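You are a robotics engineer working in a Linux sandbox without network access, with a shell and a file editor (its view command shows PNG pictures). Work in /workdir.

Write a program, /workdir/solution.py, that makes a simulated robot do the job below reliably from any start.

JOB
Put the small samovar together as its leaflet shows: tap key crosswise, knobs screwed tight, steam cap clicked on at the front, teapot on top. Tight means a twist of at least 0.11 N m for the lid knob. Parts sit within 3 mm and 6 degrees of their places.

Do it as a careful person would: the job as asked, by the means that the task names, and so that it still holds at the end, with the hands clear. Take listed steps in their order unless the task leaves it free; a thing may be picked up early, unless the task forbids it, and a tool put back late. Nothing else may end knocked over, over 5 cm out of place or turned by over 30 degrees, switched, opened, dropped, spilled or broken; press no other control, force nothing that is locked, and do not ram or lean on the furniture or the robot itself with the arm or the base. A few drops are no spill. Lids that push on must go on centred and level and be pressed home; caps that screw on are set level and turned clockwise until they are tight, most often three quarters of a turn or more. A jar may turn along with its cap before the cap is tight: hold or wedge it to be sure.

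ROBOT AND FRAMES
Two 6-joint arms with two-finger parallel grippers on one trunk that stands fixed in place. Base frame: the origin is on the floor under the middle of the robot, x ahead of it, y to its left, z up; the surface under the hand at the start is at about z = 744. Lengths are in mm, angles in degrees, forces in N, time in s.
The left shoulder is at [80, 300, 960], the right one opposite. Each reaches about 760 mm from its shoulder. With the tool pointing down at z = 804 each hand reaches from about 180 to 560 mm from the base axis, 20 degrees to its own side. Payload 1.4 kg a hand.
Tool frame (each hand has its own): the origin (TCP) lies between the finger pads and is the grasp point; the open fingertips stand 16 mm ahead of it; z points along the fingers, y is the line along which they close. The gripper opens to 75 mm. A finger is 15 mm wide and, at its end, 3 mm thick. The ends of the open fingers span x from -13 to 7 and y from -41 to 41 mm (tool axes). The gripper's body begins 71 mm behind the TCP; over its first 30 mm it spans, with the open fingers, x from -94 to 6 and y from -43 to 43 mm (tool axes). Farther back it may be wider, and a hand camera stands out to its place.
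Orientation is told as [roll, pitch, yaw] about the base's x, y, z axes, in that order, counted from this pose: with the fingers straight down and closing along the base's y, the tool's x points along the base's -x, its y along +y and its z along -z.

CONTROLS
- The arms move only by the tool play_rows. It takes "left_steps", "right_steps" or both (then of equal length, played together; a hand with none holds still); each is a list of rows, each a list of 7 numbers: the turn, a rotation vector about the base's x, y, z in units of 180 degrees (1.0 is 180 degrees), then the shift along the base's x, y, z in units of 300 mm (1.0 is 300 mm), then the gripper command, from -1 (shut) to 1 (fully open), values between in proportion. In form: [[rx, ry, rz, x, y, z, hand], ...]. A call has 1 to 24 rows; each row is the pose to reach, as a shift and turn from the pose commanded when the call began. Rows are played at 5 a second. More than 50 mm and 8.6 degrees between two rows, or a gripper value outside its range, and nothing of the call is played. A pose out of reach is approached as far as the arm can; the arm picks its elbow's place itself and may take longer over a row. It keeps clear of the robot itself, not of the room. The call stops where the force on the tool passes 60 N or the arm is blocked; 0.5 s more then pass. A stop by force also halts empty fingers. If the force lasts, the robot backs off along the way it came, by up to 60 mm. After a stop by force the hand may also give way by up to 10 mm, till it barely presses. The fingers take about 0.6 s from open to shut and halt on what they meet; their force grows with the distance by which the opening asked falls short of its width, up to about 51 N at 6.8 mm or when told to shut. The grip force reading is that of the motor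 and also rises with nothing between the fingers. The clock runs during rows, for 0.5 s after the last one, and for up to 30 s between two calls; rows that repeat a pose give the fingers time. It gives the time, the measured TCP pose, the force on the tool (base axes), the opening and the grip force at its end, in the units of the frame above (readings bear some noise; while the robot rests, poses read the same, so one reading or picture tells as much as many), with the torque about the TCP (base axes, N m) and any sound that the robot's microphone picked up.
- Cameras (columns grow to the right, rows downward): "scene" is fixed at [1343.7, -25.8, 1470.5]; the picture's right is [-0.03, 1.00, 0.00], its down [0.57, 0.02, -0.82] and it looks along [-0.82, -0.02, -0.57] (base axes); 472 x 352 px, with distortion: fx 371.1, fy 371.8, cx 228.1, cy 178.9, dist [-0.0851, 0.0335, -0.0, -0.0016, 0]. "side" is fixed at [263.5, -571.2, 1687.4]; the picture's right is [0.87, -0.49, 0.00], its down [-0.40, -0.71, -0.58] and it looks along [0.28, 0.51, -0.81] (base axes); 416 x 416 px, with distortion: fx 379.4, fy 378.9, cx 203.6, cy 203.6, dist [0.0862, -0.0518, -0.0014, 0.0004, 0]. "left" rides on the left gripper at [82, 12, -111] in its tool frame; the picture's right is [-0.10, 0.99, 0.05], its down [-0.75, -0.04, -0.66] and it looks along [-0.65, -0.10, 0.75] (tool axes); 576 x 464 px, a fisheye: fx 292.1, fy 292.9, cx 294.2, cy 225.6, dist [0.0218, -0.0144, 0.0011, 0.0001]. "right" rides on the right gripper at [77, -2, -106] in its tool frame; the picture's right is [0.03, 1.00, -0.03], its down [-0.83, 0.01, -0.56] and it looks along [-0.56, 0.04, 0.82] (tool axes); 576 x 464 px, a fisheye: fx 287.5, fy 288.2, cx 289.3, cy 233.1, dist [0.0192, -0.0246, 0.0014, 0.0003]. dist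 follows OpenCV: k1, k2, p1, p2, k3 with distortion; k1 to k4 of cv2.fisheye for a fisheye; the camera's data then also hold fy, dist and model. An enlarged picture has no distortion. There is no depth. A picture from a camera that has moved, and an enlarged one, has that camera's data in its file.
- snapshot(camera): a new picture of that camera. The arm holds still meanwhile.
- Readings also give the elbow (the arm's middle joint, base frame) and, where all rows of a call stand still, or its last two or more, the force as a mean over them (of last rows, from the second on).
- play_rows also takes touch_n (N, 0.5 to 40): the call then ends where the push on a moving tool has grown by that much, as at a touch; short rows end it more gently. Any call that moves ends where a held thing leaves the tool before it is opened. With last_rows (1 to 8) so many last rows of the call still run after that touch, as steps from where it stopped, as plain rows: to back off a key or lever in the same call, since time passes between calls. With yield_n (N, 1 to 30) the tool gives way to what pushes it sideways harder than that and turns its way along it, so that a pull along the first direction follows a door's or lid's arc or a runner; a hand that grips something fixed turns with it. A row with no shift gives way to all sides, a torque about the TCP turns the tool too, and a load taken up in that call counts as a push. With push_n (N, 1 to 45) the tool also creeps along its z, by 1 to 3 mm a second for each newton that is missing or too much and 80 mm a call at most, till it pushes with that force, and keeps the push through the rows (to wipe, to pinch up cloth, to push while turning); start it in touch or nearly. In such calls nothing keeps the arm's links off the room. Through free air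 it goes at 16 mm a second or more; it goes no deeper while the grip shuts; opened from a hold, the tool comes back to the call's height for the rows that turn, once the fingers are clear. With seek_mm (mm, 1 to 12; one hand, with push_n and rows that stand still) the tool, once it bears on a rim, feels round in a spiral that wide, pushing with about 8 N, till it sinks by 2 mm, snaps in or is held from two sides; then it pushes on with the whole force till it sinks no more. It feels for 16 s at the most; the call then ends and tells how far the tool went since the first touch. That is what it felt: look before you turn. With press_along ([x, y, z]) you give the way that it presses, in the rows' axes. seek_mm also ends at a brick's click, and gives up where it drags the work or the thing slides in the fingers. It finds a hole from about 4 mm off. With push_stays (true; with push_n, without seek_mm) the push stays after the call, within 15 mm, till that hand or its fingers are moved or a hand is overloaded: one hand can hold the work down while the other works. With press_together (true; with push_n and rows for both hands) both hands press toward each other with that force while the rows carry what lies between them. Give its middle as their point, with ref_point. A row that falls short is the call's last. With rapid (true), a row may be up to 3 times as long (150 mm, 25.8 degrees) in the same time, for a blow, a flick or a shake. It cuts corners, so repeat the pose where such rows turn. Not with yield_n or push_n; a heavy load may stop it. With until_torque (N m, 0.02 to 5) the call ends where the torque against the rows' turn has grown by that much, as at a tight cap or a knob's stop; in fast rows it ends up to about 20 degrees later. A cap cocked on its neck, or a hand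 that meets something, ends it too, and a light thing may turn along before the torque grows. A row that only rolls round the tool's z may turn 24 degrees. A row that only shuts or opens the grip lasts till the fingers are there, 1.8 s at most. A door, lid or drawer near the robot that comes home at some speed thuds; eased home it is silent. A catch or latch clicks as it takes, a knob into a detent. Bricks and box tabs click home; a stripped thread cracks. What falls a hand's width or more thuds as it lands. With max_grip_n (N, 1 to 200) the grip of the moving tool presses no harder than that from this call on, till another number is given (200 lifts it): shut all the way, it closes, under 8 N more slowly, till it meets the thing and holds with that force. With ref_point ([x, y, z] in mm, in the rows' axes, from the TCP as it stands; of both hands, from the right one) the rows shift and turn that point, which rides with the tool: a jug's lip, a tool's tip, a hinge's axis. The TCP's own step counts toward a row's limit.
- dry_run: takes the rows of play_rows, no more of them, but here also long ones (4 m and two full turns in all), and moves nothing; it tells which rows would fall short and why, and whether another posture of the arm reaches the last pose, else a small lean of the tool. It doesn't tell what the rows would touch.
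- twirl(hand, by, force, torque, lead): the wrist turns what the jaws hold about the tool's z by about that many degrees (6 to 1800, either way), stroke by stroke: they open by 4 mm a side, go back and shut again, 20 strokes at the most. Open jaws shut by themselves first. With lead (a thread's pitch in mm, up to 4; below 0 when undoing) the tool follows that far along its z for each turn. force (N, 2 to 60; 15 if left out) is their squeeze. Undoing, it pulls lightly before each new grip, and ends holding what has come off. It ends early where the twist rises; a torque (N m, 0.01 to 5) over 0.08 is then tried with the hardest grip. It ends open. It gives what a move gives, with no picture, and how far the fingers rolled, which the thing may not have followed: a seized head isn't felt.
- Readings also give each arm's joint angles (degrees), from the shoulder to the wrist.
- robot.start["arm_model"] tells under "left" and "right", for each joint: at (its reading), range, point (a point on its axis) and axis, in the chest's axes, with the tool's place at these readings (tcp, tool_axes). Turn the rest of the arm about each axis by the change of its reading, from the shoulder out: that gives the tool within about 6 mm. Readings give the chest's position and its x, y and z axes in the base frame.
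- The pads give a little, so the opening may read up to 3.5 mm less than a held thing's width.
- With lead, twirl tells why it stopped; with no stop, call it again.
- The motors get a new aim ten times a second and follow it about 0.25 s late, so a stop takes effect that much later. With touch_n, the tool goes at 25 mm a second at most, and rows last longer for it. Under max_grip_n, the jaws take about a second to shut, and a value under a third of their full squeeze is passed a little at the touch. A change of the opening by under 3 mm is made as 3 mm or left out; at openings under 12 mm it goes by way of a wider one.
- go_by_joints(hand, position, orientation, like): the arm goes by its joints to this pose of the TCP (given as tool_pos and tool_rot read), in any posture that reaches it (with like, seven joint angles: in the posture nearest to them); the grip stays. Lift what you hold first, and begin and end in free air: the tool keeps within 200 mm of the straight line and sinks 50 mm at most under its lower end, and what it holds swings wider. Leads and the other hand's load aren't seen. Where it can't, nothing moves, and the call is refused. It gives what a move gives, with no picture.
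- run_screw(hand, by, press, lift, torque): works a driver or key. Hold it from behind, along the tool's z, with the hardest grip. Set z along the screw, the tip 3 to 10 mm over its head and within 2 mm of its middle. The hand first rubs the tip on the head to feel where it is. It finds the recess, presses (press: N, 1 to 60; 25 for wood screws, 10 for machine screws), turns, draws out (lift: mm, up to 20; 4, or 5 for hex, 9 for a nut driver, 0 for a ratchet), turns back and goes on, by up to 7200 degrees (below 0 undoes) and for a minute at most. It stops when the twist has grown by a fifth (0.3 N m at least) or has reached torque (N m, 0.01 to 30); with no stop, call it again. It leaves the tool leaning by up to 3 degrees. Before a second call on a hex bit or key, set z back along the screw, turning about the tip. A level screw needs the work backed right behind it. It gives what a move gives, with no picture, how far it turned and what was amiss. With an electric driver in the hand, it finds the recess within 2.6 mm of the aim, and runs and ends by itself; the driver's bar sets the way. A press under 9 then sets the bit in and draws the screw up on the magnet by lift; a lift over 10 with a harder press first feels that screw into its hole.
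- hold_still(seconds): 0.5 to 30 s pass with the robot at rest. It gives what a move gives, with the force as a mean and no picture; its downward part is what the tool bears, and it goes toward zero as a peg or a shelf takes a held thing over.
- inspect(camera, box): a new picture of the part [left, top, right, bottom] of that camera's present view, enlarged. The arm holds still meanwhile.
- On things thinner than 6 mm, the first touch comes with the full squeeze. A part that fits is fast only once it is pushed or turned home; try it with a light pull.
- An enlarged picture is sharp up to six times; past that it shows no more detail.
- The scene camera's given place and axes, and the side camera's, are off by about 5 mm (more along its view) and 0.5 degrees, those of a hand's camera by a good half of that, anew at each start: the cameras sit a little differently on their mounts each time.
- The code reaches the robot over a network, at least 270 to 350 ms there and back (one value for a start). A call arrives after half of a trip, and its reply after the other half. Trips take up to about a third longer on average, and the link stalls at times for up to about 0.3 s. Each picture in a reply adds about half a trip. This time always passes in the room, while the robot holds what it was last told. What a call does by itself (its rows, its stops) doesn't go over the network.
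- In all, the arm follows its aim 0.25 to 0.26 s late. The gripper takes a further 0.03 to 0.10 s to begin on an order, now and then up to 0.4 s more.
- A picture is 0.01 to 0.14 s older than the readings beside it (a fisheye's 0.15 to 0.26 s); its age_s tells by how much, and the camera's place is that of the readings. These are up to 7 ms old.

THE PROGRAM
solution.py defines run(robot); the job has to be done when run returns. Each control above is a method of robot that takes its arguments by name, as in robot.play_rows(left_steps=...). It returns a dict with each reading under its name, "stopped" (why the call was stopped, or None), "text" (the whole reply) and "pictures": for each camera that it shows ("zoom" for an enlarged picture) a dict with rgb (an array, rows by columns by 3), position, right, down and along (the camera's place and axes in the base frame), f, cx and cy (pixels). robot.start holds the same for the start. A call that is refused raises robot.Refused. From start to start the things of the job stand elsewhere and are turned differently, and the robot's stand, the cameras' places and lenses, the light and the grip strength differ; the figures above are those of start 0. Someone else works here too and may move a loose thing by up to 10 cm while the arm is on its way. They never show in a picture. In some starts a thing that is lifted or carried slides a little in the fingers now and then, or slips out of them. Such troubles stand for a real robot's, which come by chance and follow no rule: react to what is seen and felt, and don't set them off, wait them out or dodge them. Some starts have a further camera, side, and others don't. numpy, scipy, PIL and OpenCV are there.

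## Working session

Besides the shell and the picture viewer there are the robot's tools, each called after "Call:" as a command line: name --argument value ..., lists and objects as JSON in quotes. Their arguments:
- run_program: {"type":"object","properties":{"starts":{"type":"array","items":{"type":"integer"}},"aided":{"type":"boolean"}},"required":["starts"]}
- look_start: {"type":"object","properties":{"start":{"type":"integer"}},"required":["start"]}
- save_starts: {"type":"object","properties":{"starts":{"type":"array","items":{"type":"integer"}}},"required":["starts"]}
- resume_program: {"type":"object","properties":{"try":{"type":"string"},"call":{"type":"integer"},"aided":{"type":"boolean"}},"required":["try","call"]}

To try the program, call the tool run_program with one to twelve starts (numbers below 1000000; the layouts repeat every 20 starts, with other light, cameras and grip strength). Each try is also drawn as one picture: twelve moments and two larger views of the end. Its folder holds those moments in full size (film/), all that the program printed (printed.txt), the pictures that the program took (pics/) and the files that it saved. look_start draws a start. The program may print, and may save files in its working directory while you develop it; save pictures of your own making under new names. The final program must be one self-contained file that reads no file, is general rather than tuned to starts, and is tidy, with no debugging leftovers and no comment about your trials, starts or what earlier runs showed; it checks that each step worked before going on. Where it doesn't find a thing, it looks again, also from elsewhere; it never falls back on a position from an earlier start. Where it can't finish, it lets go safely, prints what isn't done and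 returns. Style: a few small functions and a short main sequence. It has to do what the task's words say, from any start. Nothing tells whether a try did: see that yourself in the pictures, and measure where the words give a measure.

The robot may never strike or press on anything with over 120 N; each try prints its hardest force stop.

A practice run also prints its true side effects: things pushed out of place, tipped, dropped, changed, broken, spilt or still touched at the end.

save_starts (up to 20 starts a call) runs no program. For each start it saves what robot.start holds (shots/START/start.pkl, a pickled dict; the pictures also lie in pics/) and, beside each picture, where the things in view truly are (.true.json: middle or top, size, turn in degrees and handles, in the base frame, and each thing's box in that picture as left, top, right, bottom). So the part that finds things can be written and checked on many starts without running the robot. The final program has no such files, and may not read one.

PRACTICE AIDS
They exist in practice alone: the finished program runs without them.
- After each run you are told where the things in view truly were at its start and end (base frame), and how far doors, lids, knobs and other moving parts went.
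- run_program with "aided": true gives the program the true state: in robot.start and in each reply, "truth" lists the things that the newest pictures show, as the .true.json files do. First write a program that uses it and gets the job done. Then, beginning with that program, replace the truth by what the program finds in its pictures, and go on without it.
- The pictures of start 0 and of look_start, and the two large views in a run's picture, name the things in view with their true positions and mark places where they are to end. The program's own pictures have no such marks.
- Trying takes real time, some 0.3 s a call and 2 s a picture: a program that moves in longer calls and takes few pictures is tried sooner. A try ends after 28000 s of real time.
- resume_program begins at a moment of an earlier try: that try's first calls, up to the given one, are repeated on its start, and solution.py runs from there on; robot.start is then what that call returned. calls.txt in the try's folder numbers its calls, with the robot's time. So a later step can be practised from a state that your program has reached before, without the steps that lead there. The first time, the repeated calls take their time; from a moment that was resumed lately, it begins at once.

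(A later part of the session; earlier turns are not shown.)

```bash
cd /workdir; cat > /tmp/a.py <<'E'
import pickle, json, numpy as np
s=pickle.load(open('shots/0/start.pkl','rb'))
for k,v in s.items():
    if k=='pictures':
        for c,p in v.items(): print(c,{a:(b if a!='rgb' else b.shape) for a,b in p.items()})
    else: print(k,repr(v))
for i in range(20):
    T={}
    for c in ['scene','side','left','right']:
        try: t=json.load(open(f'shots/{i}/pics/000_{c}.true.json'))['things']
        except: continue
        for x in t: T[(x['name'],tuple(x['centre']))]=x
    print('---',i)
    for x in T.values(): print('  ',x['name'],x['centre'],x.get('size'),x.get('yaw'),x.get('tilt'),x.get('foot_top_z'))
E
python3 /tmp/a.py
```

```text
stopped None
text 'time_s: 0.0\nleft_tool_pos: [397.7, 298.2, 883.6]\nleft_tool_rot: [-0.3, 0.0, -0.5]\nleft_force: [0.1, -0.3, 0.2]\nleft_moment: [0.01, -0.03, 0.02]\nleft_opening: 75.0\nleft_grip_force: 0.1\nleft_joint angles: [0.2, 27.0, 0.0, 93.2, 59.8, 89.7, -0.3]\nleft_elbow: [200.0, 299.0, 1195.0]\nright_tool_pos: [397.1, -299.6, 882.3]\nright_tool_rot: [-0.2, 0.3, 0.4]\nright_force: [-0.5, -0.1, 0.6]\nright_moment: [-0.02, -0.02, -0.02]\nright_opening: 75.0\nright_grip_force: 0.0\nright_joint angles: [0.2, 27.2, 0.0, 93.2, 59.9, 90.2, -0.1]\nright_elbow: [200.9, -299.1, 1194.9]\nchest position: [-0.1, -0.1, 960.1]\nchest axes: [[1.0, 0.0, 0.0], [0.0, 1.0, 0.0], [0.0, 0.0, 1.0]]'
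time_s 0.0
left_tool_pos [397.7, 298.2, 883.6]
left_tool_rot [-0.3, 0.0, -0.5]
left_force [0.1, -0.3, 0.2]
left_moment [0.01, -0.03, 0.02]
left_opening 75.0
left_grip_force 0.1
left_joint angles [0.2, 27.0, 0.0, 93.2, 59.8, 89.7, -0.3]
left_elbow [200.0, 299.0, 1195.0]
right_tool_pos [397.1, -299.6, 882.3]
right_tool_rot [-0.2, 0.3, 0.4]
right_force [-0.5, -0.1, 0.6]
right_moment [-0.02, -0.02, -0.02]
right_opening 75.0
right_grip_force 0.0
right_joint angles [0.2, 27.2, 0.0, 93.2, 59.9, 90.2, -0.1]
right_elbow [200.9, -299.1, 1194.9]
chest position [-0.1, -0.1, 960.1]
chest axes [[1.0, 0.0, 0.0], [0.0, 1.0, 0.0], [0.0, 0.0, 1.0]]
scene {'position': array([1343.7,  -25.8, 1470.5]), 'right': array([-0.0296,  0.9996,  0.    ]), 'down': array([ 0.5741,  0.017 , -0.8186]), 'along': array([-0.8183, -0.0242, -0.5743]), 'f': 371.1, 'cx': 228.1, 'cy': 178.9, 'fy': 371.8, 'dist': array([-0.0851,  0.0335, -0.    , -0.0016,  0.    ]), 'model': 'radial', 'age_s': 0.049, 'rgb': (352, 472, 3)}
right {'position': array([ 320.8, -300.8,  988. ]), 'right': array([-0.0359,  0.9989,  0.028 ]), 'down': array([0.8279, 0.014 , 0.5606]), 'along': array([ 0.5597,  0.0434, -0.8276]), 'f': 287.5, 'cx': 289.3, 'cy': 233.1, 'fy': 288.2, 'dist': array([ 0.0192, -0.0246,  0.0014,  0.0003]), 'model': 'fisheye', 'age_s': 0.256, 'rgb': (464, 576, 3)}
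left {'position': array([315.4, 312.8, 994.2]), 'right': array([ 0.1076,  0.9928, -0.0544]), 'down': array([ 0.7487, -0.0449,  0.6614]), 'along': array([ 0.6541, -0.1118, -0.7481]), 'f': 292.1, 'cx': 294.2, 'cy': 225.6, 'fy': 292.9, 'dist': array([ 0.0218, -0.0144,  0.0011,  0.0001]), 'model': 'fisheye', 'age_s': 0.193, 'rgb': (464, 576, 3)}
side {'position': array([ 263.5, -571.2, 1687.4]), 'right': array([ 0.8731, -0.4875,  0.    ]), 'down': array([-0.3963, -0.7097, -0.5825]), 'along': array([ 0.284 ,  0.5086, -0.8128]), 'f': 379.4, 'cx': 203.6, 'cy': 203.6, 'fy': 378.9, 'dist': array([ 0.0862, -0.0518, -0.0014,  0.0004,  0.    ]), 'model': 'radial', 'age_s': 0.027, 'rgb': (416, 416, 3)}
arm_model {'left': {'at': [0.2, 26.96, 0.0, 93.24, 59.8, 89.71, -0.28], 'range': [[-148.0, 173.0], [-88.0, 118.0], [0.0, 0.0], [2.0, 175.0], [-88.0, 88.0], [2.0, 178.0], [-118.0, 118.0]], 'point': [[60.0, 300.0, -40.9], [80.0, 299.9, 0.0], [80.0, 299.9, 0.0], [199.7, 299.5, 235.3], [441.6, 298.7, 163.9], [481.1, 298.6, 89.9], [441.6, 298.5, 54.6]], 'axis': [[0.0, 0.0, -1.0], [0.0034, 1.0, 0.0], [0.0, 0.0, 0.0], [0.0034, 1.0, 0.0], [0.0034, 1.0, 0.0], [1.0, -0.0034, 0.0], [0.0, 0.0051, 1.0]], 'slides': [False, False, False, False, False, False, False], 'tcp': [397.6, 298.2, -76.4], 'tool_axes': [[-1.0, 0.0082, 0.0], [0.0082, 1.0, -0.0051], [0.0, -0.0051, -1.0]]}, 'right': {'at': [0.22, 27.23, 0.0, 93.21, 59.86, 90.22, -0.14], 'range': [[-148.0, 173.0], [-88.0, 118.0], [0.0, 0.0], [2.0, 175.0], [-88.0, 88.0], [2.0, 178.0], [-118.0, 118.0]], 'point': [[60.0, -300.0, -40.9], [80.0, -299.9, 0.0], [80.0, -299.9, 0.0], [200.8, -299.4, 234.7], [442.4, -298.5, 162.3], [481.5, -298.4, 88.1], [441.8, -298.7, 53.0]], 'axis': [[0.0, 0.0, 1.0], [-0.0038, 1.0, 0.0], [0.0, 0.0, 0.0], [-0.0038, 1.0, 0.0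], [-0.0038, 1.0, 0.0], [-1.0, -0.0038, 0.0053], [-0.0053, -0.0039, -1.0]], 'slides': [False, False, False, False, False, False, False], 'tcp': [397.1, -299.5, -77.7], 'tool_axes': [[-1.0, -0.0063, 0.0054], [-0.0063, 1.0, -0.0039], [-0.0053, -0.0039, -1.0]]}}
--- 0
   small samovar [527.0, -11.0, 843.0] [211.0, 205.0, 199.0] -101.0 0 [744.0, 943.0]
   tap key [468.0, 226.0, 781.0] [32.0, 19.0, 58.0] -64.0 0 [753.0, 810.0]
   small samovar lid [633.0, 226.0, 769.0] [141.0, 141.0, 32.0] 46.0 0 [753.0, 785.0]
   samovar crown [596.0, -220.0, 772.0] [72.0, 72.0, 38.0] 166.0 0 [753.0, 791.0]
   spotted teapot [445.0, -308.0, 783.0] [125.0, 78.0, 60.0] 128.0 0 [753.0, 813.0]
   spotted teapot lid [536.0, -271.0, 768.0] [47.0, 47.0, 30.0] 12.0 0 [753.0, 783.0]
   lid knob [537.0, 381.0, 764.0] [23.0, 23.0, 35.0] 166.0 90 [753.0, 776.0]
   lid knob [503.0, 326.0, 764.0] [23.0, 23.0, 35.0] 84.0 90 [753.0, 776.0]
   steam cap [367.0, -210.0, 762.0] [19.0, 19.0, 19.0] 10.0 0 [753.0, 772.0]
   teapot board [466.0, -268.0, 750.0] [210.0, 270.0, 12.0] -94.0 0 [744.0, 756.0]
   samovar lid board [570.0, 275.0, 759.0] [210.0, 270.0, 30.0] -109.0 0 [744.0, 774.0]
   orange t-shirt [518.0, -563.0, 775.0] None None None None
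--- 1
   small samovar [479.0, 29.0, 839.0] [211.0, 205.0, 199.0] 84.0 0 [739.0, 938.0]
   tap key [393.0, 162.0, 756.0] [32.0, 19.0, 58.0] 33.0 121 [732.0, 780.0]
   small samovar lid [517.0, 345.0, 764.0] [141.0, 141.0, 32.0] 98.0 0 [748.0, 780.0]
   samovar crown [589.0, -146.0, 767.0] [72.0, 72.0, 38.0] -173.0 0 [748.0, 786.0]
   spotted teapot [533.0, -260.0, 778.0] [125.0, 78.0, 60.0] -140.0 0 [748.0, 808.0]
   spotted teapot lid [429.0, -231.0, 763.0] [47.0, 47.0, 30.0] 178.0 0 [748.0, 778.0]
   lid knob [295.0, 301.0, 759.0] [23.0, 23.0, 35.0] 115.0 90 [744.0, 775.0]
   lid knob [315.0, 277.0, 759.0] [23.0, 23.0, 35.0] 37.0 90 [746.0, 773.0]
   steam cap [443.0, -164.0, 757.0] [19.0, 19.0, 19.0] -134.0 0 [748.0, 767.0]
   teapot board [539.0, -211.0, 745.0] [210.0, 270.0, 12.0] -80.0 0 [739.0, 751.0]
   samovar lid board [405.0, 286.0, 754.0] [210.0, 270.0, 30.0] -69.0 0 [739.0, 769.0]
   orange t-shirt [674.0, -487.0, 771.0] None None None None
--- 2
   small samovar [538.0, -183.0, 837.0] [211.0, 205.0, 199.0] -94.0 0 [738.0, 937.0]
   tap key [432.0, 33.0, 776.0] [32.0, 19.0, 58.0] -173.0 0 [747.0, 805.0]
   small samovar lid [601.0, 60.0, 762.0] [141.0, 141.0, 32.0] 92.0 0 [746.0, 778.0]
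   samovar crown [558.0, -480.0, 765.0] [72.0, 72.0, 38.0] 6.0 0 [746.0, 784.0]
   spotted teapot [431.0, -441.0, 776.0] [125.0, 78.0, 60.0] -127.0 0 [746.0, 806.0]
   spotted teapot lid [508.0, -549.0, 761.0] [47.0, 47.0, 30.0] -64.0 0 [746.0, 776.0]
   lid knob [431.0, 145.0, 764.0] [23.0, 23.0, 35.0] -124.0 0 [746.0, 781.0]
   lid knob [403.0, 108.0, 764.0] [23.0, 23.0, 35.0] 156.0 0 [746.0, 781.0]
   steam cap [433.0, -336.0, 756.0] [19.0, 19.0, 19.0] -106.0 0 [746.0, 765.0]
   teapot board [473.0, -452.0, 743.0] [210.0, 270.0, 12.0] -129.0 0 [737.0, 749.0]
   samovar lid board [524.0, 75.0, 752.0] [210.0, 270.0, 30.0] -99.0 0 [737.0, 767.0]
--- 3
   small samovar [460.0, 107.0, 837.0] [211.0, 205.0, 199.0] -90.0 0 [738.0, 937.0]
   tap key [342.0, 247.0, 775.0] [32.0, 19.0, 58.0] 42.0 0 [746.0, 804.0]
   small samovar lid [443.0, 376.0, 762.0] [141.0, 141.0, 32.0] 47.0 0 [746.0, 778.0]
   samovar crown [597.0, -61.0, 765.0] [72.0, 72.0, 38.0] -136.0 0 [746.0, 784.0]
   spotted teapot [470.0, -164.0, 776.0] [125.0, 78.0, 60.0] -134.0 0 [746.0, 806.0]
   spotted teapot lid [567.0, -158.0, 761.0] [47.0, 47.0, 30.0] -170.0 0 [746.0, 776.0]
   lid knob [254.0, 389.0, 758.0] [23.0, 23.0, 35.0] -162.0 90 [746.0, 769.0]
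   lid knob [323.0, 341.0, 764.0] [23.0, 23.0, 35.0] -162.0 0 [746.0, 781.0]
   steam cap [387.0, -127.0, 756.0] [19.0, 19.0, 19.0] -36.0 0 [746.0, 765.0]
   teapot board [490.0, -147.0, 743.0] [210.0, 270.0, 12.0] -79.0 0 [737.0, 749.0]
   orange t-shirt [613.0, -417.0, 769.0] None None None None
   samovar lid board [395.0, 349.0, 752.0] [210.0, 270.0, 30.0] -81.0 0 [737.0, 767.0]
--- 4
   small samovar [412.0, -231.0, 832.0] [211.0, 205.0, 199.0] -101.0 0 [733.0, 932.0]
   tap key [315.0, 17.0, 772.0] [32.0, 19.0, 58.0] -110.0 0 [743.0, 801.0]
   small samovar lid [461.0, 8.0, 758.0] [141.0, 141.0, 32.0] -74.0 0 [742.0, 774.0]
   samovar crown [395.0, -425.0, 761.0] [72.0, 72.0, 38.0] -163.0 0 [742.0, 780.0]
   spotted teapot [237.0, -468.0, 772.0] [125.0, 78.0, 60.0] -39.0 0 [742.0, 802.0]
   spotted teapot lid [337.0, -542.0, 757.0] [47.0, 47.0, 30.0] -96.0 0 [742.0, 772.0]
   lid knob [341.0, 126.0, 753.0] [23.0, 23.0, 35.0] -49.0 90 [742.0, 765.0]
   lid knob [308.0, 65.0, 753.0] [23.0, 23.0, 35.0] 78.0 90 [742.0, 765.0]
   steam cap [193.0, -379.0, 751.0] [19.0, 19.0, 19.0] -151.0 0 [742.0, 761.0]
   teapot board [272.0, -463.0, 739.0] [210.0, 270.0, 12.0] -108.0 0 [733.0, 745.0]
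   samovar lid board [412.0, 47.0, 748.0] [210.0, 270.0, 30.0] -106.0 0 [733.0, 763.0]
--- 5
   small samovar [511.0, -179.0, 837.0] [211.0, 205.0, 199.0] -110.0 0 [737.0, 936.0]
   tap key [424.0, 63.0, 775.0] [32.0, 19.0, 58.0] 172.0 0 [746.0, 804.0]
   small samovar lid [613.0, 40.0, 762.0] [141.0, 141.0, 32.0] 92.0 0 [746.0, 778.0]
   samovar crown [545.0, -407.0, 765.0] [72.0, 72.0, 38.0] 28.0 0 [746.0, 784.0]
   spotted teapot [452.0, -474.0, 776.0] [125.0, 78.0, 60.0] -153.0 0 [746.0, 806.0]
   spotted teapot lid [602.0, -491.0, 761.0] [47.0, 47.0, 30.0] -68.0 0 [746.0, 776.0]
   lid knob [450.0, 208.0, 763.0] [23.0, 23.0, 35.0] 65.0 0 [746.0, 781.0]
   lid knob [435.0, 174.0, 763.0] [23.0, 23.0, 35.0] 28.0 0 [746.0, 781.0]
   steam cap [371.0, -385.0, 755.0] [19.0, 19.0, 19.0] -57.0 0 [746.0, 765.0]
   teapot board [479.0, -432.0, 743.0] [210.0, 270.0, 12.0] -91.0 0 [737.0, 749.0]
   samovar lid board [531.0, 103.0, 752.0] [210.0, 270.0, 30.0] -116.0 0 [737.0, 767.0]
--- 6
   small samovar [374.0, -15.0, 839.0] [211.0, 205.0, 199.0] -76.0 0 [739.0, 938.0]
   tap key [267.0, 134.0, 768.0] [32.0, 19.0, 58.0] -122.0 0 [739.0, 797.0]
   small samovar lid [431.0, 219.0, 764.0] [141.0, 141.0, 32.0] -124.0 0 [748.0, 780.0]
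   samovar crown [484.0, -321.0, 767.0] [72.0, 72.0, 38.0] 33.0 0 [748.0, 786.0]
   spotted teapot [383.0, -265.0, 778.0] [125.0, 78.0, 60.0] 28.0 0 [748.0, 808.0]
   spotted teapot lid [260.0, -286.0, 763.0] [47.0, 47.0, 30.0] 178.0 0 [748.0, 778.0]
   lid knob [279.0, 307.0, 766.0] [23.0, 23.0, 35.0] -146.0 0 [748.0, 783.0]
   lid knob [289.0, 241.0, 760.0] [23.0, 23.0, 35.0] -81.0 90 [748.0, 771.0]
   steam cap [310.0, -227.0, 758.0] [19.0, 19.0, 19.0] 56.0 0 [748.0, 767.0]
   teapot board [392.0, -264.0, 745.0] [210.0, 270.0, 12.0] -89.0 0 [739.0, 751.0]
   orange t-shirt [465.0, -557.0, 771.0] None None None None
   samovar leaflet [707.0, -255.0, 872.0] [420.0, 193.0, 265.0] -100.0 0 [739.0, 1004.0]
   samovar lid board [355.0, 246.0, 754.0] [210.0, 270.0, 30.0] -94.0 0 [739.0, 769.0]
--- 7
   small samovar [367.0, -39.0, 843.0] [211.0, 205.0, 199.0] -79.0 0 [743.0, 942.0]
   tap key [324.0, 175.0, 781.0] [32.0, 19.0, 58.0] 24.0 0 [752.0, 810.0]
   small samovar lid [478.0, 247.0, 768.0] [141.0, 141.0, 32.0] -15.0 0 [752.0, 784.0]
   samovar crown [479.0, -227.0, 771.0] [72.0, 72.0, 38.0] -111.0 0 [752.0, 790.0]
   spotted teapot [355.0, -268.0, 782.0] [125.0, 78.0, 60.0] -103.0 0 [752.0, 812.0]
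   spotted teapot lid [498.0, -299.0, 767.0] [47.0, 47.0, 30.0] -90.0 0 [752.0, 782.0]
   lid knob [329.0, 312.0, 764.0] [23.0, 23.0, 35.0] -44.0 90 [752.0, 775.0]
   lid knob [308.0, 262.0, 770.0] [23.0, 23.0, 35.0] 151.0 0 [752.0, 787.0]
   steam cap [317.0, -190.0, 762.0] [19.0, 19.0, 19.0] 83.0 0 [752.0, 771.0]
   teapot board [389.0, -263.0, 749.0] [210.0, 270.0, 12.0] -89.0 0 [743.0, 755.0]
   orange t-shirt [453.0, -548.0, 775.0] None None None None
   samovar leaflet [728.0, -192.0, 876.0] [420.0, 193.0, 265.0] -102.0 0 [743.0, 1008.0]
   samovar lid board [393.0, 258.0, 758.0] [210.0, 270.0, 30.0] -89.0 0 [743.0, 773.0]
--- 8
   small samovar [459.0, -144.0, 830.0] [211.0, 205.0, 199.0] -79.0 0 [730.0, 929.0]
   tap key [332.0, 97.0, 768.0] [32.0, 19.0, 58.0] 34.0 0 [739.0, 797.0]
   small samovar lid [500.0, 194.0, 755.0] [141.0, 141.0, 32.0] 166.0 0 [739.0, 771.0]
   samovar crown [500.0, -348.0, 758.0] [72.0, 72.0, 38.0] -93.0 0 [739.0, 777.0]
   spotted teapot [376.0, -357.0, 769.0] [125.0, 78.0, 60.0] 16.0 0 [739.0, 799.0]
   spotted teapot lid [497.0, -424.0, 754.0] [47.0, 47.0, 30.0] 83.0 0 [739.0, 769.0]
   lid knob [364.0, 253.0, 757.0] [23.0, 23.0, 35.0] 129.0 0 [739.0, 774.0]
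   lid knob [358.0, 165.0, 751.0] [23.0, 23.0, 35.0] 8.0 90 [739.0, 762.0]
   steam cap [328.0, -279.0, 749.0] [19.0, 19.0, 19.0] -76.0 0 [739.0, 758.0]
   samovar lid board [439.0, 178.0, 745.0] [210.0, 270.0, 30.0] -94.0 0 [730.0, 760.0]
   teapot board [379.0, -358.0, 736.0] [210.0, 270.0, 12.0] -107.0 0 [730.0, 742.0]
--- 9
   small samovar [391.0, -86.0, 830.0] [211.0, 205.0, 199.0] 90.0 0 [730.0, 929.0]
   tap key [325.0, 96.0, 768.0] [32.0, 19.0, 58.0] 100.0 0 [739.0, 797.0]
   small samovar lid [503.0, 169.0, 755.0] [141.0, 141.0, 32.0] 69.0 0 [739.0, 771.0]
   samovar crown [404.0, -325.0, 758.0] [72.0, 72.0, 38.0] -111.0 0 [739.0, 777.0]
   spotted teapot [276.0, -352.0, 769.0] [125.0, 78.0, 60.0] -111.0 0 [739.0, 799.0]
   spotted teapot lid [396.0, -402.0, 754.0] [47.0, 47.0, 30.0] -123.0 0 [739.0, 769.0]
   lid knob [348.0, 232.0, 751.0] [23.0, 23.0, 35.0] -57.0 90 [739.0, 762.0]
   lid knob [334.0, 192.0, 757.0] [23.0, 23.0, 35.0] -90.0 0 [739.0, 774.0]
   steam cap [221.0, -250.0, 749.0] [19.0, 19.0, 19.0] 23.0 0 [739.0, 758.0]
   teapot board [296.0, -349.0, 736.0] [210.0, 270.0, 12.0] -103.0 0 [730.0, 742.0]
   samovar lid board [424.0, 161.0, 745.0] [210.0, 270.0, 30.0] -103.0 0 [730.0, 760.0]
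   samovar leaflet [689.0, -312.0, 863.0] [420.0, 193.0, 265.0] -96.0 0 [730.0, 996.0]
--- 10
   small samovar [492.0, 29.0, 837.0] [211.0, 205.0, 199.0] -108.0 0 [738.0, 937.0]
   tap key [383.0, 254.0, 776.0] [32.0, 19.0, 58.0] 68.0 0 [747.0, 805.0]
   small samovar lid [579.0, 259.0, 763.0] [141.0, 141.0, 32.0] 62.0 0 [747.0, 779.0]
   samovar crown [498.0, -242.0, 766.0] [72.0, 72.0, 38.0] 140.0 0 [747.0, 785.0]
   spotted teapot [408.0, -214.0, 777.0] [125.0, 78.0, 60.0] 96.0 0 [747.0, 807.0]
   spotted teapot lid [361.0, -340.0, 762.0] [47.0, 47.0, 30.0] 100.0 0 [747.0, 777.0]
   lid knob [362.0, 374.0, 758.0] [23.0, 23.0, 35.0] 30.0 90 [747.0, 770.0]
   lid knob [366.0, 298.0, 758.0] [23.0, 23.0, 35.0] 6.0 90 [747.0, 770.0]
   steam cap [314.0, -214.0, 756.0] [19.0, 19.0, 19.0] -171.0 0 [747.0, 766.0]
   teapot board [429.0, -254.0, 744.0] [210.0, 270.0, 12.0] -80.0 0 [738.0, 750.0]
   orange t-shirt [506.0, -504.0, 770.0] None None None None
   samovar lid board [478.0, 287.0, 753.0] [210.0, 270.0, 30.0] -90.0 0 [738.0, 768.0]
   samovar leaflet [757.0, -105.0, 871.0] [420.0, 193.0, 265.0] -92.0 0 [738.0, 1003.0]
--- 11
   small samovar [499.0, -144.0, 843.0] [211.0, 205.0, 199.0] -106.0 0 [743.0, 942.0]
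   tap key [377.0, 41.0, 781.0] [32.0, 19.0, 58.0] 44.0 0 [752.0, 810.0]
   small samovar lid [544.0, 117.0, 768.0] [141.0, 141.0, 32.0] -157.0 0 [752.0, 784.0]
   samovar crown [494.0, -345.0, 771.0] [72.0, 72.0, 38.0] -59.0 0 [752.0, 790.0]
   spotted teapot [410.0, -407.0, 782.0] [125.0, 78.0, 60.0] -92.0 0 [752.0, 812.0]
   spotted teapot lid [539.0, -448.0, 767.0] [47.0, 47.0, 30.0] 148.0 0 [752.0, 782.0]
   lid knob [370.0, 199.0, 770.0] [23.0, 23.0, 35.0] 131.0 0 [752.0, 787.0]
   lid knob [386.0, 136.0, 770.0] [23.0, 23.0, 35.0] 93.0 0 [752.0, 787.0]
   steam cap [355.0, -326.0, 762.0] [19.0, 19.0, 19.0] 34.0 0 [752.0, 771.0]
   teapot board [435.0, -395.0, 749.0] [210.0, 270.0, 12.0] -86.0 0 [743.0, 755.0]
   samovar lid board [462.0, 102.0, 758.0] [210.0, 270.0, 30.0] -103.0 0 [743.0, 773.0]
--- 12
   small samovar [466.0, -224.0, 839.0] [211.0, 205.0, 199.0] -90.0 0 [740.0, 939.0]
   tap key [402.0, -57.0, 778.0] [32.0, 19.0, 58.0] 59.0 0 [749.0, 807.0]
   small samovar lid [615.0, -53.0, 765.0] [141.0, 141.0, 32.0] -166.0 0 [749.0, 781.0]
   samovar crown [558.0, -496.0, 768.0] [72.0, 72.0, 38.0] 74.0 0 [749.0, 787.0]
   spotted teapot [419.0, -495.0, 779.0] [125.0, 78.0, 60.0] -122.0 0 [749.0, 809.0]
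   spotted teapot lid [487.0, -427.0, 764.0] [47.0, 47.0, 30.0] 154.0 0 [749.0, 779.0]
   lid knob [428.0, 78.0, 760.0] [23.0, 23.0, 35.0] 80.0 90 [749.0, 772.0]
   lid knob [454.0, 11.0, 766.0] [23.0, 23.0, 35.0] -121.0 0 [749.0, 784.0]
   steam cap [387.0, -374.0, 758.0] [19.0, 19.0, 19.0] 58.0 0 [749.0, 768.0]
   teapot board [435.0, -479.0, 746.0] [210.0, 270.0, 12.0] -129.0 0 [740.0, 752.0]
   orange t-shirt [404.0, -753.0, 772.0] None None None None
--- 13
   small samovar [402.0, 95.0, 843.0] [211.0, 205.0, 199.0] -97.0 0 [743.0, 942.0]
   tap key [300.0, 275.0, 781.0] [32.0, 19.0, 58.0] 84.0 0 [752.0, 810.0]
   small samovar lid [496.0, 378.0, 768.0] [141.0, 141.0, 32.0] 166.0 0 [752.0, 784.0]
   samovar crown [496.0, -115.0, 771.0] [72.0, 72.0, 38.0] 99.0 0 [752.0, 790.0]
   spotted teapot [427.0, -165.0, 782.0] [125.0, 78.0, 60.0] 143.0 0 [752.0, 812.0]
   spotted teapot lid [525.0, -187.0, 767.0] [47.0, 47.0, 30.0] -113.0 0 [752.0, 782.0]
   lid knob [288.0, 442.0, 764.0] [23.0, 23.0, 35.0] -171.0 90 [752.0, 775.0]
   lid knob [294.0, 359.0, 764.0] [23.0, 23.0, 35.0] -154.0 90 [752.0, 775.0]
   steam cap [343.0, -96.0, 762.0] [19.0, 19.0, 19.0] 175.0 0 [752.0, 771.0]
   teapot board [436.0, -153.0, 749.0] [210.0, 270.0, 12.0] -82.0 0 [743.0, 755.0]
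   orange t-shirt [522.0, -428.0, 775.0] None None None None
   samovar lid board [374.0, 373.0, 758.0] [210.0, 270.0, 30.0] -79.0 0 [743.0, 773.0]
   samovar leaflet [755.0, -75.0, 876.0] [420.0, 193.0, 265.0] -78.0 0 [743.0, 1009.0]
--- 14
   small samovar [388.0, -85.0, 835.0] [211.0, 205.0, 199.0] -98.0 0 [736.0, 935.0]
   tap key [297.0, 127.0, 774.0] [32.0, 19.0, 58.0] 140.0 0 [746.0, 803.0]
   small samovar lid [453.0, 208.0, 761.0] [141.0, 141.0, 32.0] -144.0 0 [745.0, 777.0]
   samovar crown [494.0, -296.0, 764.0] [72.0, 72.0, 38.0] 6.0 0 [745.0, 783.0]
   spotted teapot [377.0, -339.0, 775.0] [125.0, 78.0, 60.0] 174.0 0 [745.0, 805.0]
   spotted teapot lid [490.0, -439.0, 760.0] [47.0, 47.0, 30.0] -6.0 0 [745.0, 775.0]
   lid knob [287.0, 247.0, 762.0] [23.0, 23.0, 35.0] -36.0 0 [745.0, 780.0]
   lid knob [295.0, 173.0, 762.0] [23.0, 23.0, 35.0] -72.0 0 [745.0, 780.0]
   steam cap [279.0, -309.0, 754.0] [19.0, 19.0, 19.0] 153.0 0 [745.0, 764.0]
   samovar lid board [376.0, 189.0, 751.0] [210.0, 270.0, 30.0] -85.0 0 [736.0, 766.0]
   teapot board [373.0, -370.0, 742.0] [210.0, 270.0, 12.0] -85.0 0 [736.0, 748.0]
--- 15
   small samovar [435.0, 30.0, 848.0] [211.0, 205.0, 199.0] -85.0 0 [748.0, 947.0]
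   tap key [275.0, 298.0, 786.0] [32.0, 19.0, 58.0] -109.0 0 [757.0, 815.0]
   small samovar lid [456.0, 344.0, 773.0] [141.0, 141.0, 32.0] 109.0 0 [757.0, 789.0]
   samovar crown [498.0, -205.0, 776.0] [72.0, 72.0, 38.0] -52.0 0 [757.0, 795.0]
   spotted teapot [387.0, -202.0, 787.0] [125.0, 78.0, 60.0] -25.0 0 [757.0, 817.0]
   spotted teapot lid [304.0, -236.0, 772.0] [47.0, 47.0, 30.0] 170.0 0 [757.0, 787.0]
   lid knob [274.0, 416.0, 775.0] [23.0, 23.0, 35.0] -151.0 0 [757.0, 792.0]
   lid knob [283.0, 361.0, 775.0] [23.0, 23.0, 35.0] -25.0 0 [757.0, 792.0]
   steam cap [303.0, -167.0, 767.0] [19.0, 19.0, 19.0] 26.0 0 [757.0, 776.0]
   samovar lid board [380.0, 330.0, 763.0] [210.0, 270.0, 30.0] -92.0 0 [748.0, 778.0]
   teapot board [412.0, -201.0, 754.0] [210.0, 270.0, 12.0] -92.0 0 [748.0, 760.0]
   orange t-shirt [485.0, -494.0, 780.0] None None None None
   samovar leaflet [730.0, -116.0, 881.0] [420.0, 193.0, 265.0] -74.0 0 [748.0, 1014.0]
--- 16
   small samovar [432.0, -53.0, 847.0] [211.0, 205.0, 199.0] -128.0 0 [747.0, 946.0]
   tap key [467.0, 172.0, 785.0] [32.0, 19.0, 58.0] -166.0 0 [756.0, 814.0]
   small samovar lid [594.0, 187.0, 772.0] [141.0, 141.0, 32.0] 47.0 0 [756.0, 788.0]
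   samovar crown [507.0, -262.0, 775.0] [72.0, 72.0, 38.0] -54.0 0 [756.0, 794.0]
   spotted teapot [367.0, -323.0, 786.0] [125.0, 78.0, 60.0] 53.0 0 [756.0, 816.0]
   spotted teapot lid [288.0, -355.0, 771.0] [47.0, 47.0, 30.0] 72.0 0 [756.0, 786.0]
   lid knob [468.0, 291.0, 774.0] [23.0, 23.0, 35.0] 176.0 0 [756.0, 791.0]
   lid knob [450.0, 227.0, 774.0] [23.0, 23.0, 35.0] 172.0 0 [756.0, 791.0]
   steam cap [326.0, -252.0, 766.0] [19.0, 19.0, 19.0] -21.0 0 [756.0, 775.0]
   teapot board [408.0, -313.0, 753.0] [210.0, 270.0, 12.0] -100.0 0 [747.0, 759.0]
   samovar lid board [534.0, 209.0, 762.0] [210.0, 270.0, 30.0] -106.0 0 [747.0, 777.0]
   samovar leaflet [698.0, -352.0, 880.0] [420.0, 193.0, 265.0] -109.0 0 [747.0, 1013.0]
   orange t-shirt [387.0, -591.0, 779.0] None None None None
--- 17
   small samovar [418.0, -42.0, 846.0] [211.0, 205.0, 199.0] -63.0 0 [746.0, 945.0]
   tap key [301.0, 107.0, 784.0] [32.0, 19.0, 58.0] 135.0 0 [755.0, 813.0]
   small samovar lid [431.0, 268.0, 771.0] [141.0, 141.0, 32.0] 40.0 0 [755.0, 787.0]
   samovar crown [495.0, -245.0, 774.0] [72.0, 72.0, 38.0] -82.0 0 [755.0, 793.0]
   spotted teapot [362.0, -300.0, 785.0] [125.0, 78.0, 60.0] 48.0 0 [755.0, 815.0]
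   spotted teapot lid [279.0, -314.0, 770.0] [47.0, 47.0, 30.0] 65.0 0 [755.0, 785.0]
   lid knob [259.0, 257.0, 773.0] [23.0, 23.0, 35.0] 78.0 0 [755.0, 790.0]
   lid knob [282.0, 183.0, 773.0] [23.0, 23.0, 35.0] 63.0 0 [755.0, 790.0]
   steam cap [310.0, -226.0, 765.0] [19.0, 19.0, 19.0] -171.0 0 [755.0, 774.0]
   teapot board [395.0, -269.0, 752.0] [210.0, 270.0, 12.0] -83.0 0 [746.0, 758.0]
   samovar lid board [362.0, 222.0, 761.0] [210.0, 270.0, 30.0] -68.0 0 [746.0, 776.0]
   orange t-shirt [495.0, -543.0, 778.0] None None None None
   samovar leaflet [731.0, -183.0, 879.0] [420.0, 193.0, 265.0] -77.0 0 [746.0, 1012.0]
--- 18
   small samovar [393.0, -68.0, 846.0] [211.0, 205.0, 199.0] -113.0 0 [746.0, 945.0]
   tap key [275.0, 116.0, 785.0] [32.0, 19.0, 58.0] -54.0 0 [756.0, 814.0]
   small samovar lid [454.0, 223.0, 771.0] [141.0, 141.0, 32.0] -164.0 0 [755.0, 787.0]
   samovar crown [418.0, -240.0, 774.0] [72.0, 72.0, 38.0] 73.0 0 [755.0, 793.0]
   spotted teapot [327.0, -355.0, 785.0] [125.0, 78.0, 60.0] 147.0 0 [755.0, 815.0]
   spotted teapot lid [447.0, -334.0, 770.0] [47.0, 47.0, 30.0] -23.0 0 [755.0, 785.0]
   lid knob [253.0, 252.0, 773.0] [23.0, 23.0, 35.0] 174.0 0 [755.0, 790.0]
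   lid knob [273.0, 183.0, 773.0] [23.0, 23.0, 35.0] 134.0 0 [755.0, 790.0]
   steam cap [268.0, -228.0, 765.0] [19.0, 19.0, 19.0] 54.0 0 [755.0, 774.0]
   teapot board [358.0, -314.0, 752.0] [210.0, 270.0, 12.0] -88.0 0 [746.0, 758.0]
   samovar lid board [353.0, 181.0, 761.0] [210.0, 270.0, 30.0] -83.0 0 [746.0, 776.0]
   samovar leaflet [685.0, -302.0, 879.0] [420.0, 193.0, 265.0] -81.0 0 [746.0, 1012.0]
   orange t-shirt [411.0, -601.0, 778.0] None None None None
--- 19
   small samovar [531.0, -157.0, 844.0] [211.0, 205.0, 199.0] -77.0 0 [744.0, 943.0]
   tap key [373.0, 69.0, 782.0] [32.0, 19.0, 58.0] 83.0 0 [753.0, 811.0]
   small samovar lid [603.0, 79.0, 769.0] [141.0, 141.0, 32.0] 56.0 0 [753.0, 785.0]
   samovar crown [585.0, -377.0, 772.0] [72.0, 72.0, 38.0] 77.0 0 [753.0, 791.0]
   spotted teapot [463.0, -389.0, 783.0] [125.0, 78.0, 60.0] 139.0 0 [753.0, 813.0]
   spotted teapot lid [573.0, -453.0, 768.0] [47.0, 47.0, 30.0] -179.0 0 [753.0, 783.0]
   lid knob [426.0, 223.0, 765.0] [23.0, 23.0, 35.0] 72.0 90 [753.0, 776.0]
   lid knob [434.0, 147.0, 771.0] [23.0, 23.0, 35.0] -50.0 0 [753.0, 788.0]
   steam cap [402.0, -281.0, 763.0] [19.0, 19.0, 19.0] -100.0 0 [753.0, 772.0]
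   samovar lid board [513.0, 119.0, 759.0] [210.0, 270.0, 30.0] -107.0 0 [744.0, 774.0]
   teapot board [477.0, -386.0, 750.0] [210.0, 270.0, 12.0] -104.0 0 [744.0, 756.0]
```

Call:
look_start --start 1

```text
time_s: 0.0
left_tool_pos: [278.4, 184.7, 1030.7]
left_tool_rot: [-0.2, -0.1, -0.1]
left_force: [-0.6, -0.3, 0.9]
left_moment: [-0.02, -0.01, 0.01]
left_opening: 75.1
left_grip_force: 0.1
left_joint angles: [23.7, 4.0, 0.0, 88.9, 87.0, 89.9, 23.5]
left_elbow: [95.0, 285.2, 1223.0]
right_tool_pos: [400.1, -301.6, 882.3]
right_tool_rot: [-0.2, -0.4, 0.1]
right_force: [-0.1, -0.8, 0.2]
right_moment: [0.01, -0.01, -0.03]
right_opening: 75.1
right_grip_force: 0.2
right_joint angles: [-0.1, 27.2, 0.0, 93.1, 59.2, 90.2, -0.2]
right_elbow: [201.1, -300.3, 1195.1]
chest position: [-0.0, 0.0, 959.9]
chest axes: [[1.0, 0.0, 0.0], [0.0, 1.0, 0.0], [0.0, 0.0, 1.0]]
pictures: runs/002_start1/pics/000_scene.png, runs/002_start1/pics/000_right.png, runs/002_start1/pics/000_left.png, runs/002_start1/pics/000_side.png
```

```bash
cd /workdir; cat > /tmp/a.py <<'E'
from PIL import Image
import os
for cam in ['scene','side','left','right']:
    ims=[Image.open(f'shots/{i}/pics/000_{cam}.png') if os.path.exists(f'shots/{i}/pics/000_{cam}.png') else None for i in range(20)]
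    print(cam,[im.size if im else None for im in ims])
    W=472;H=352
    M=Image.new('RGB',(W*4,H*5))
    for i,im in enumerate(ims):
        if im: 
            im=im.copy(); im.thumbnail((W,H)); M.paste(im,(i%4*W,i//4*H))
    M.save(f'/tmp/m_{cam}.png')
E
python3 /tmp/a.py
```

```text
scene [(472, 352), (472, 352), (472, 352), (472, 352), (472, 352), (472, 352), (472, 352), (472, 352), (472, 352), (472, 352), (472, 352), (472, 352), (472, 352), (472, 352), (472, 352), (472, 352), (472, 352), (472, 352), (472, 352), (472, 352)]
side [(416, 416), (416, 416), (416, 416), (416, 416), (416, 416), (416, 416), (416, 416), (416, 416), (416, 416), (416, 416), (416, 416), (416, 416), (416, 416), (416, 416), (416, 416), (416, 416), (416, 416), (416, 416), (416, 416), (416, 416)]
left [(576, 464), (576, 464), (576, 464), (576, 464), (576, 464), (576, 464), (576, 464), (576, 464), (576, 464), (576, 464), (576, 464), (576, 464), (576, 464), (576, 464), (576, 464), (576, 464), (576, 464), (576, 464), (576, 464), (576, 464)]
right [(576, 464), (576, 464), (576, 464), (576, 464), (576, 464), (576, 464), (576, 464), (576, 464), (576, 464), (576, 464), (576, 464), (576, 464), (576, 464), (576, 464), (576, 464), (576, 464), (576, 464), (576, 464), (576, 464), (576, 464)]
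```

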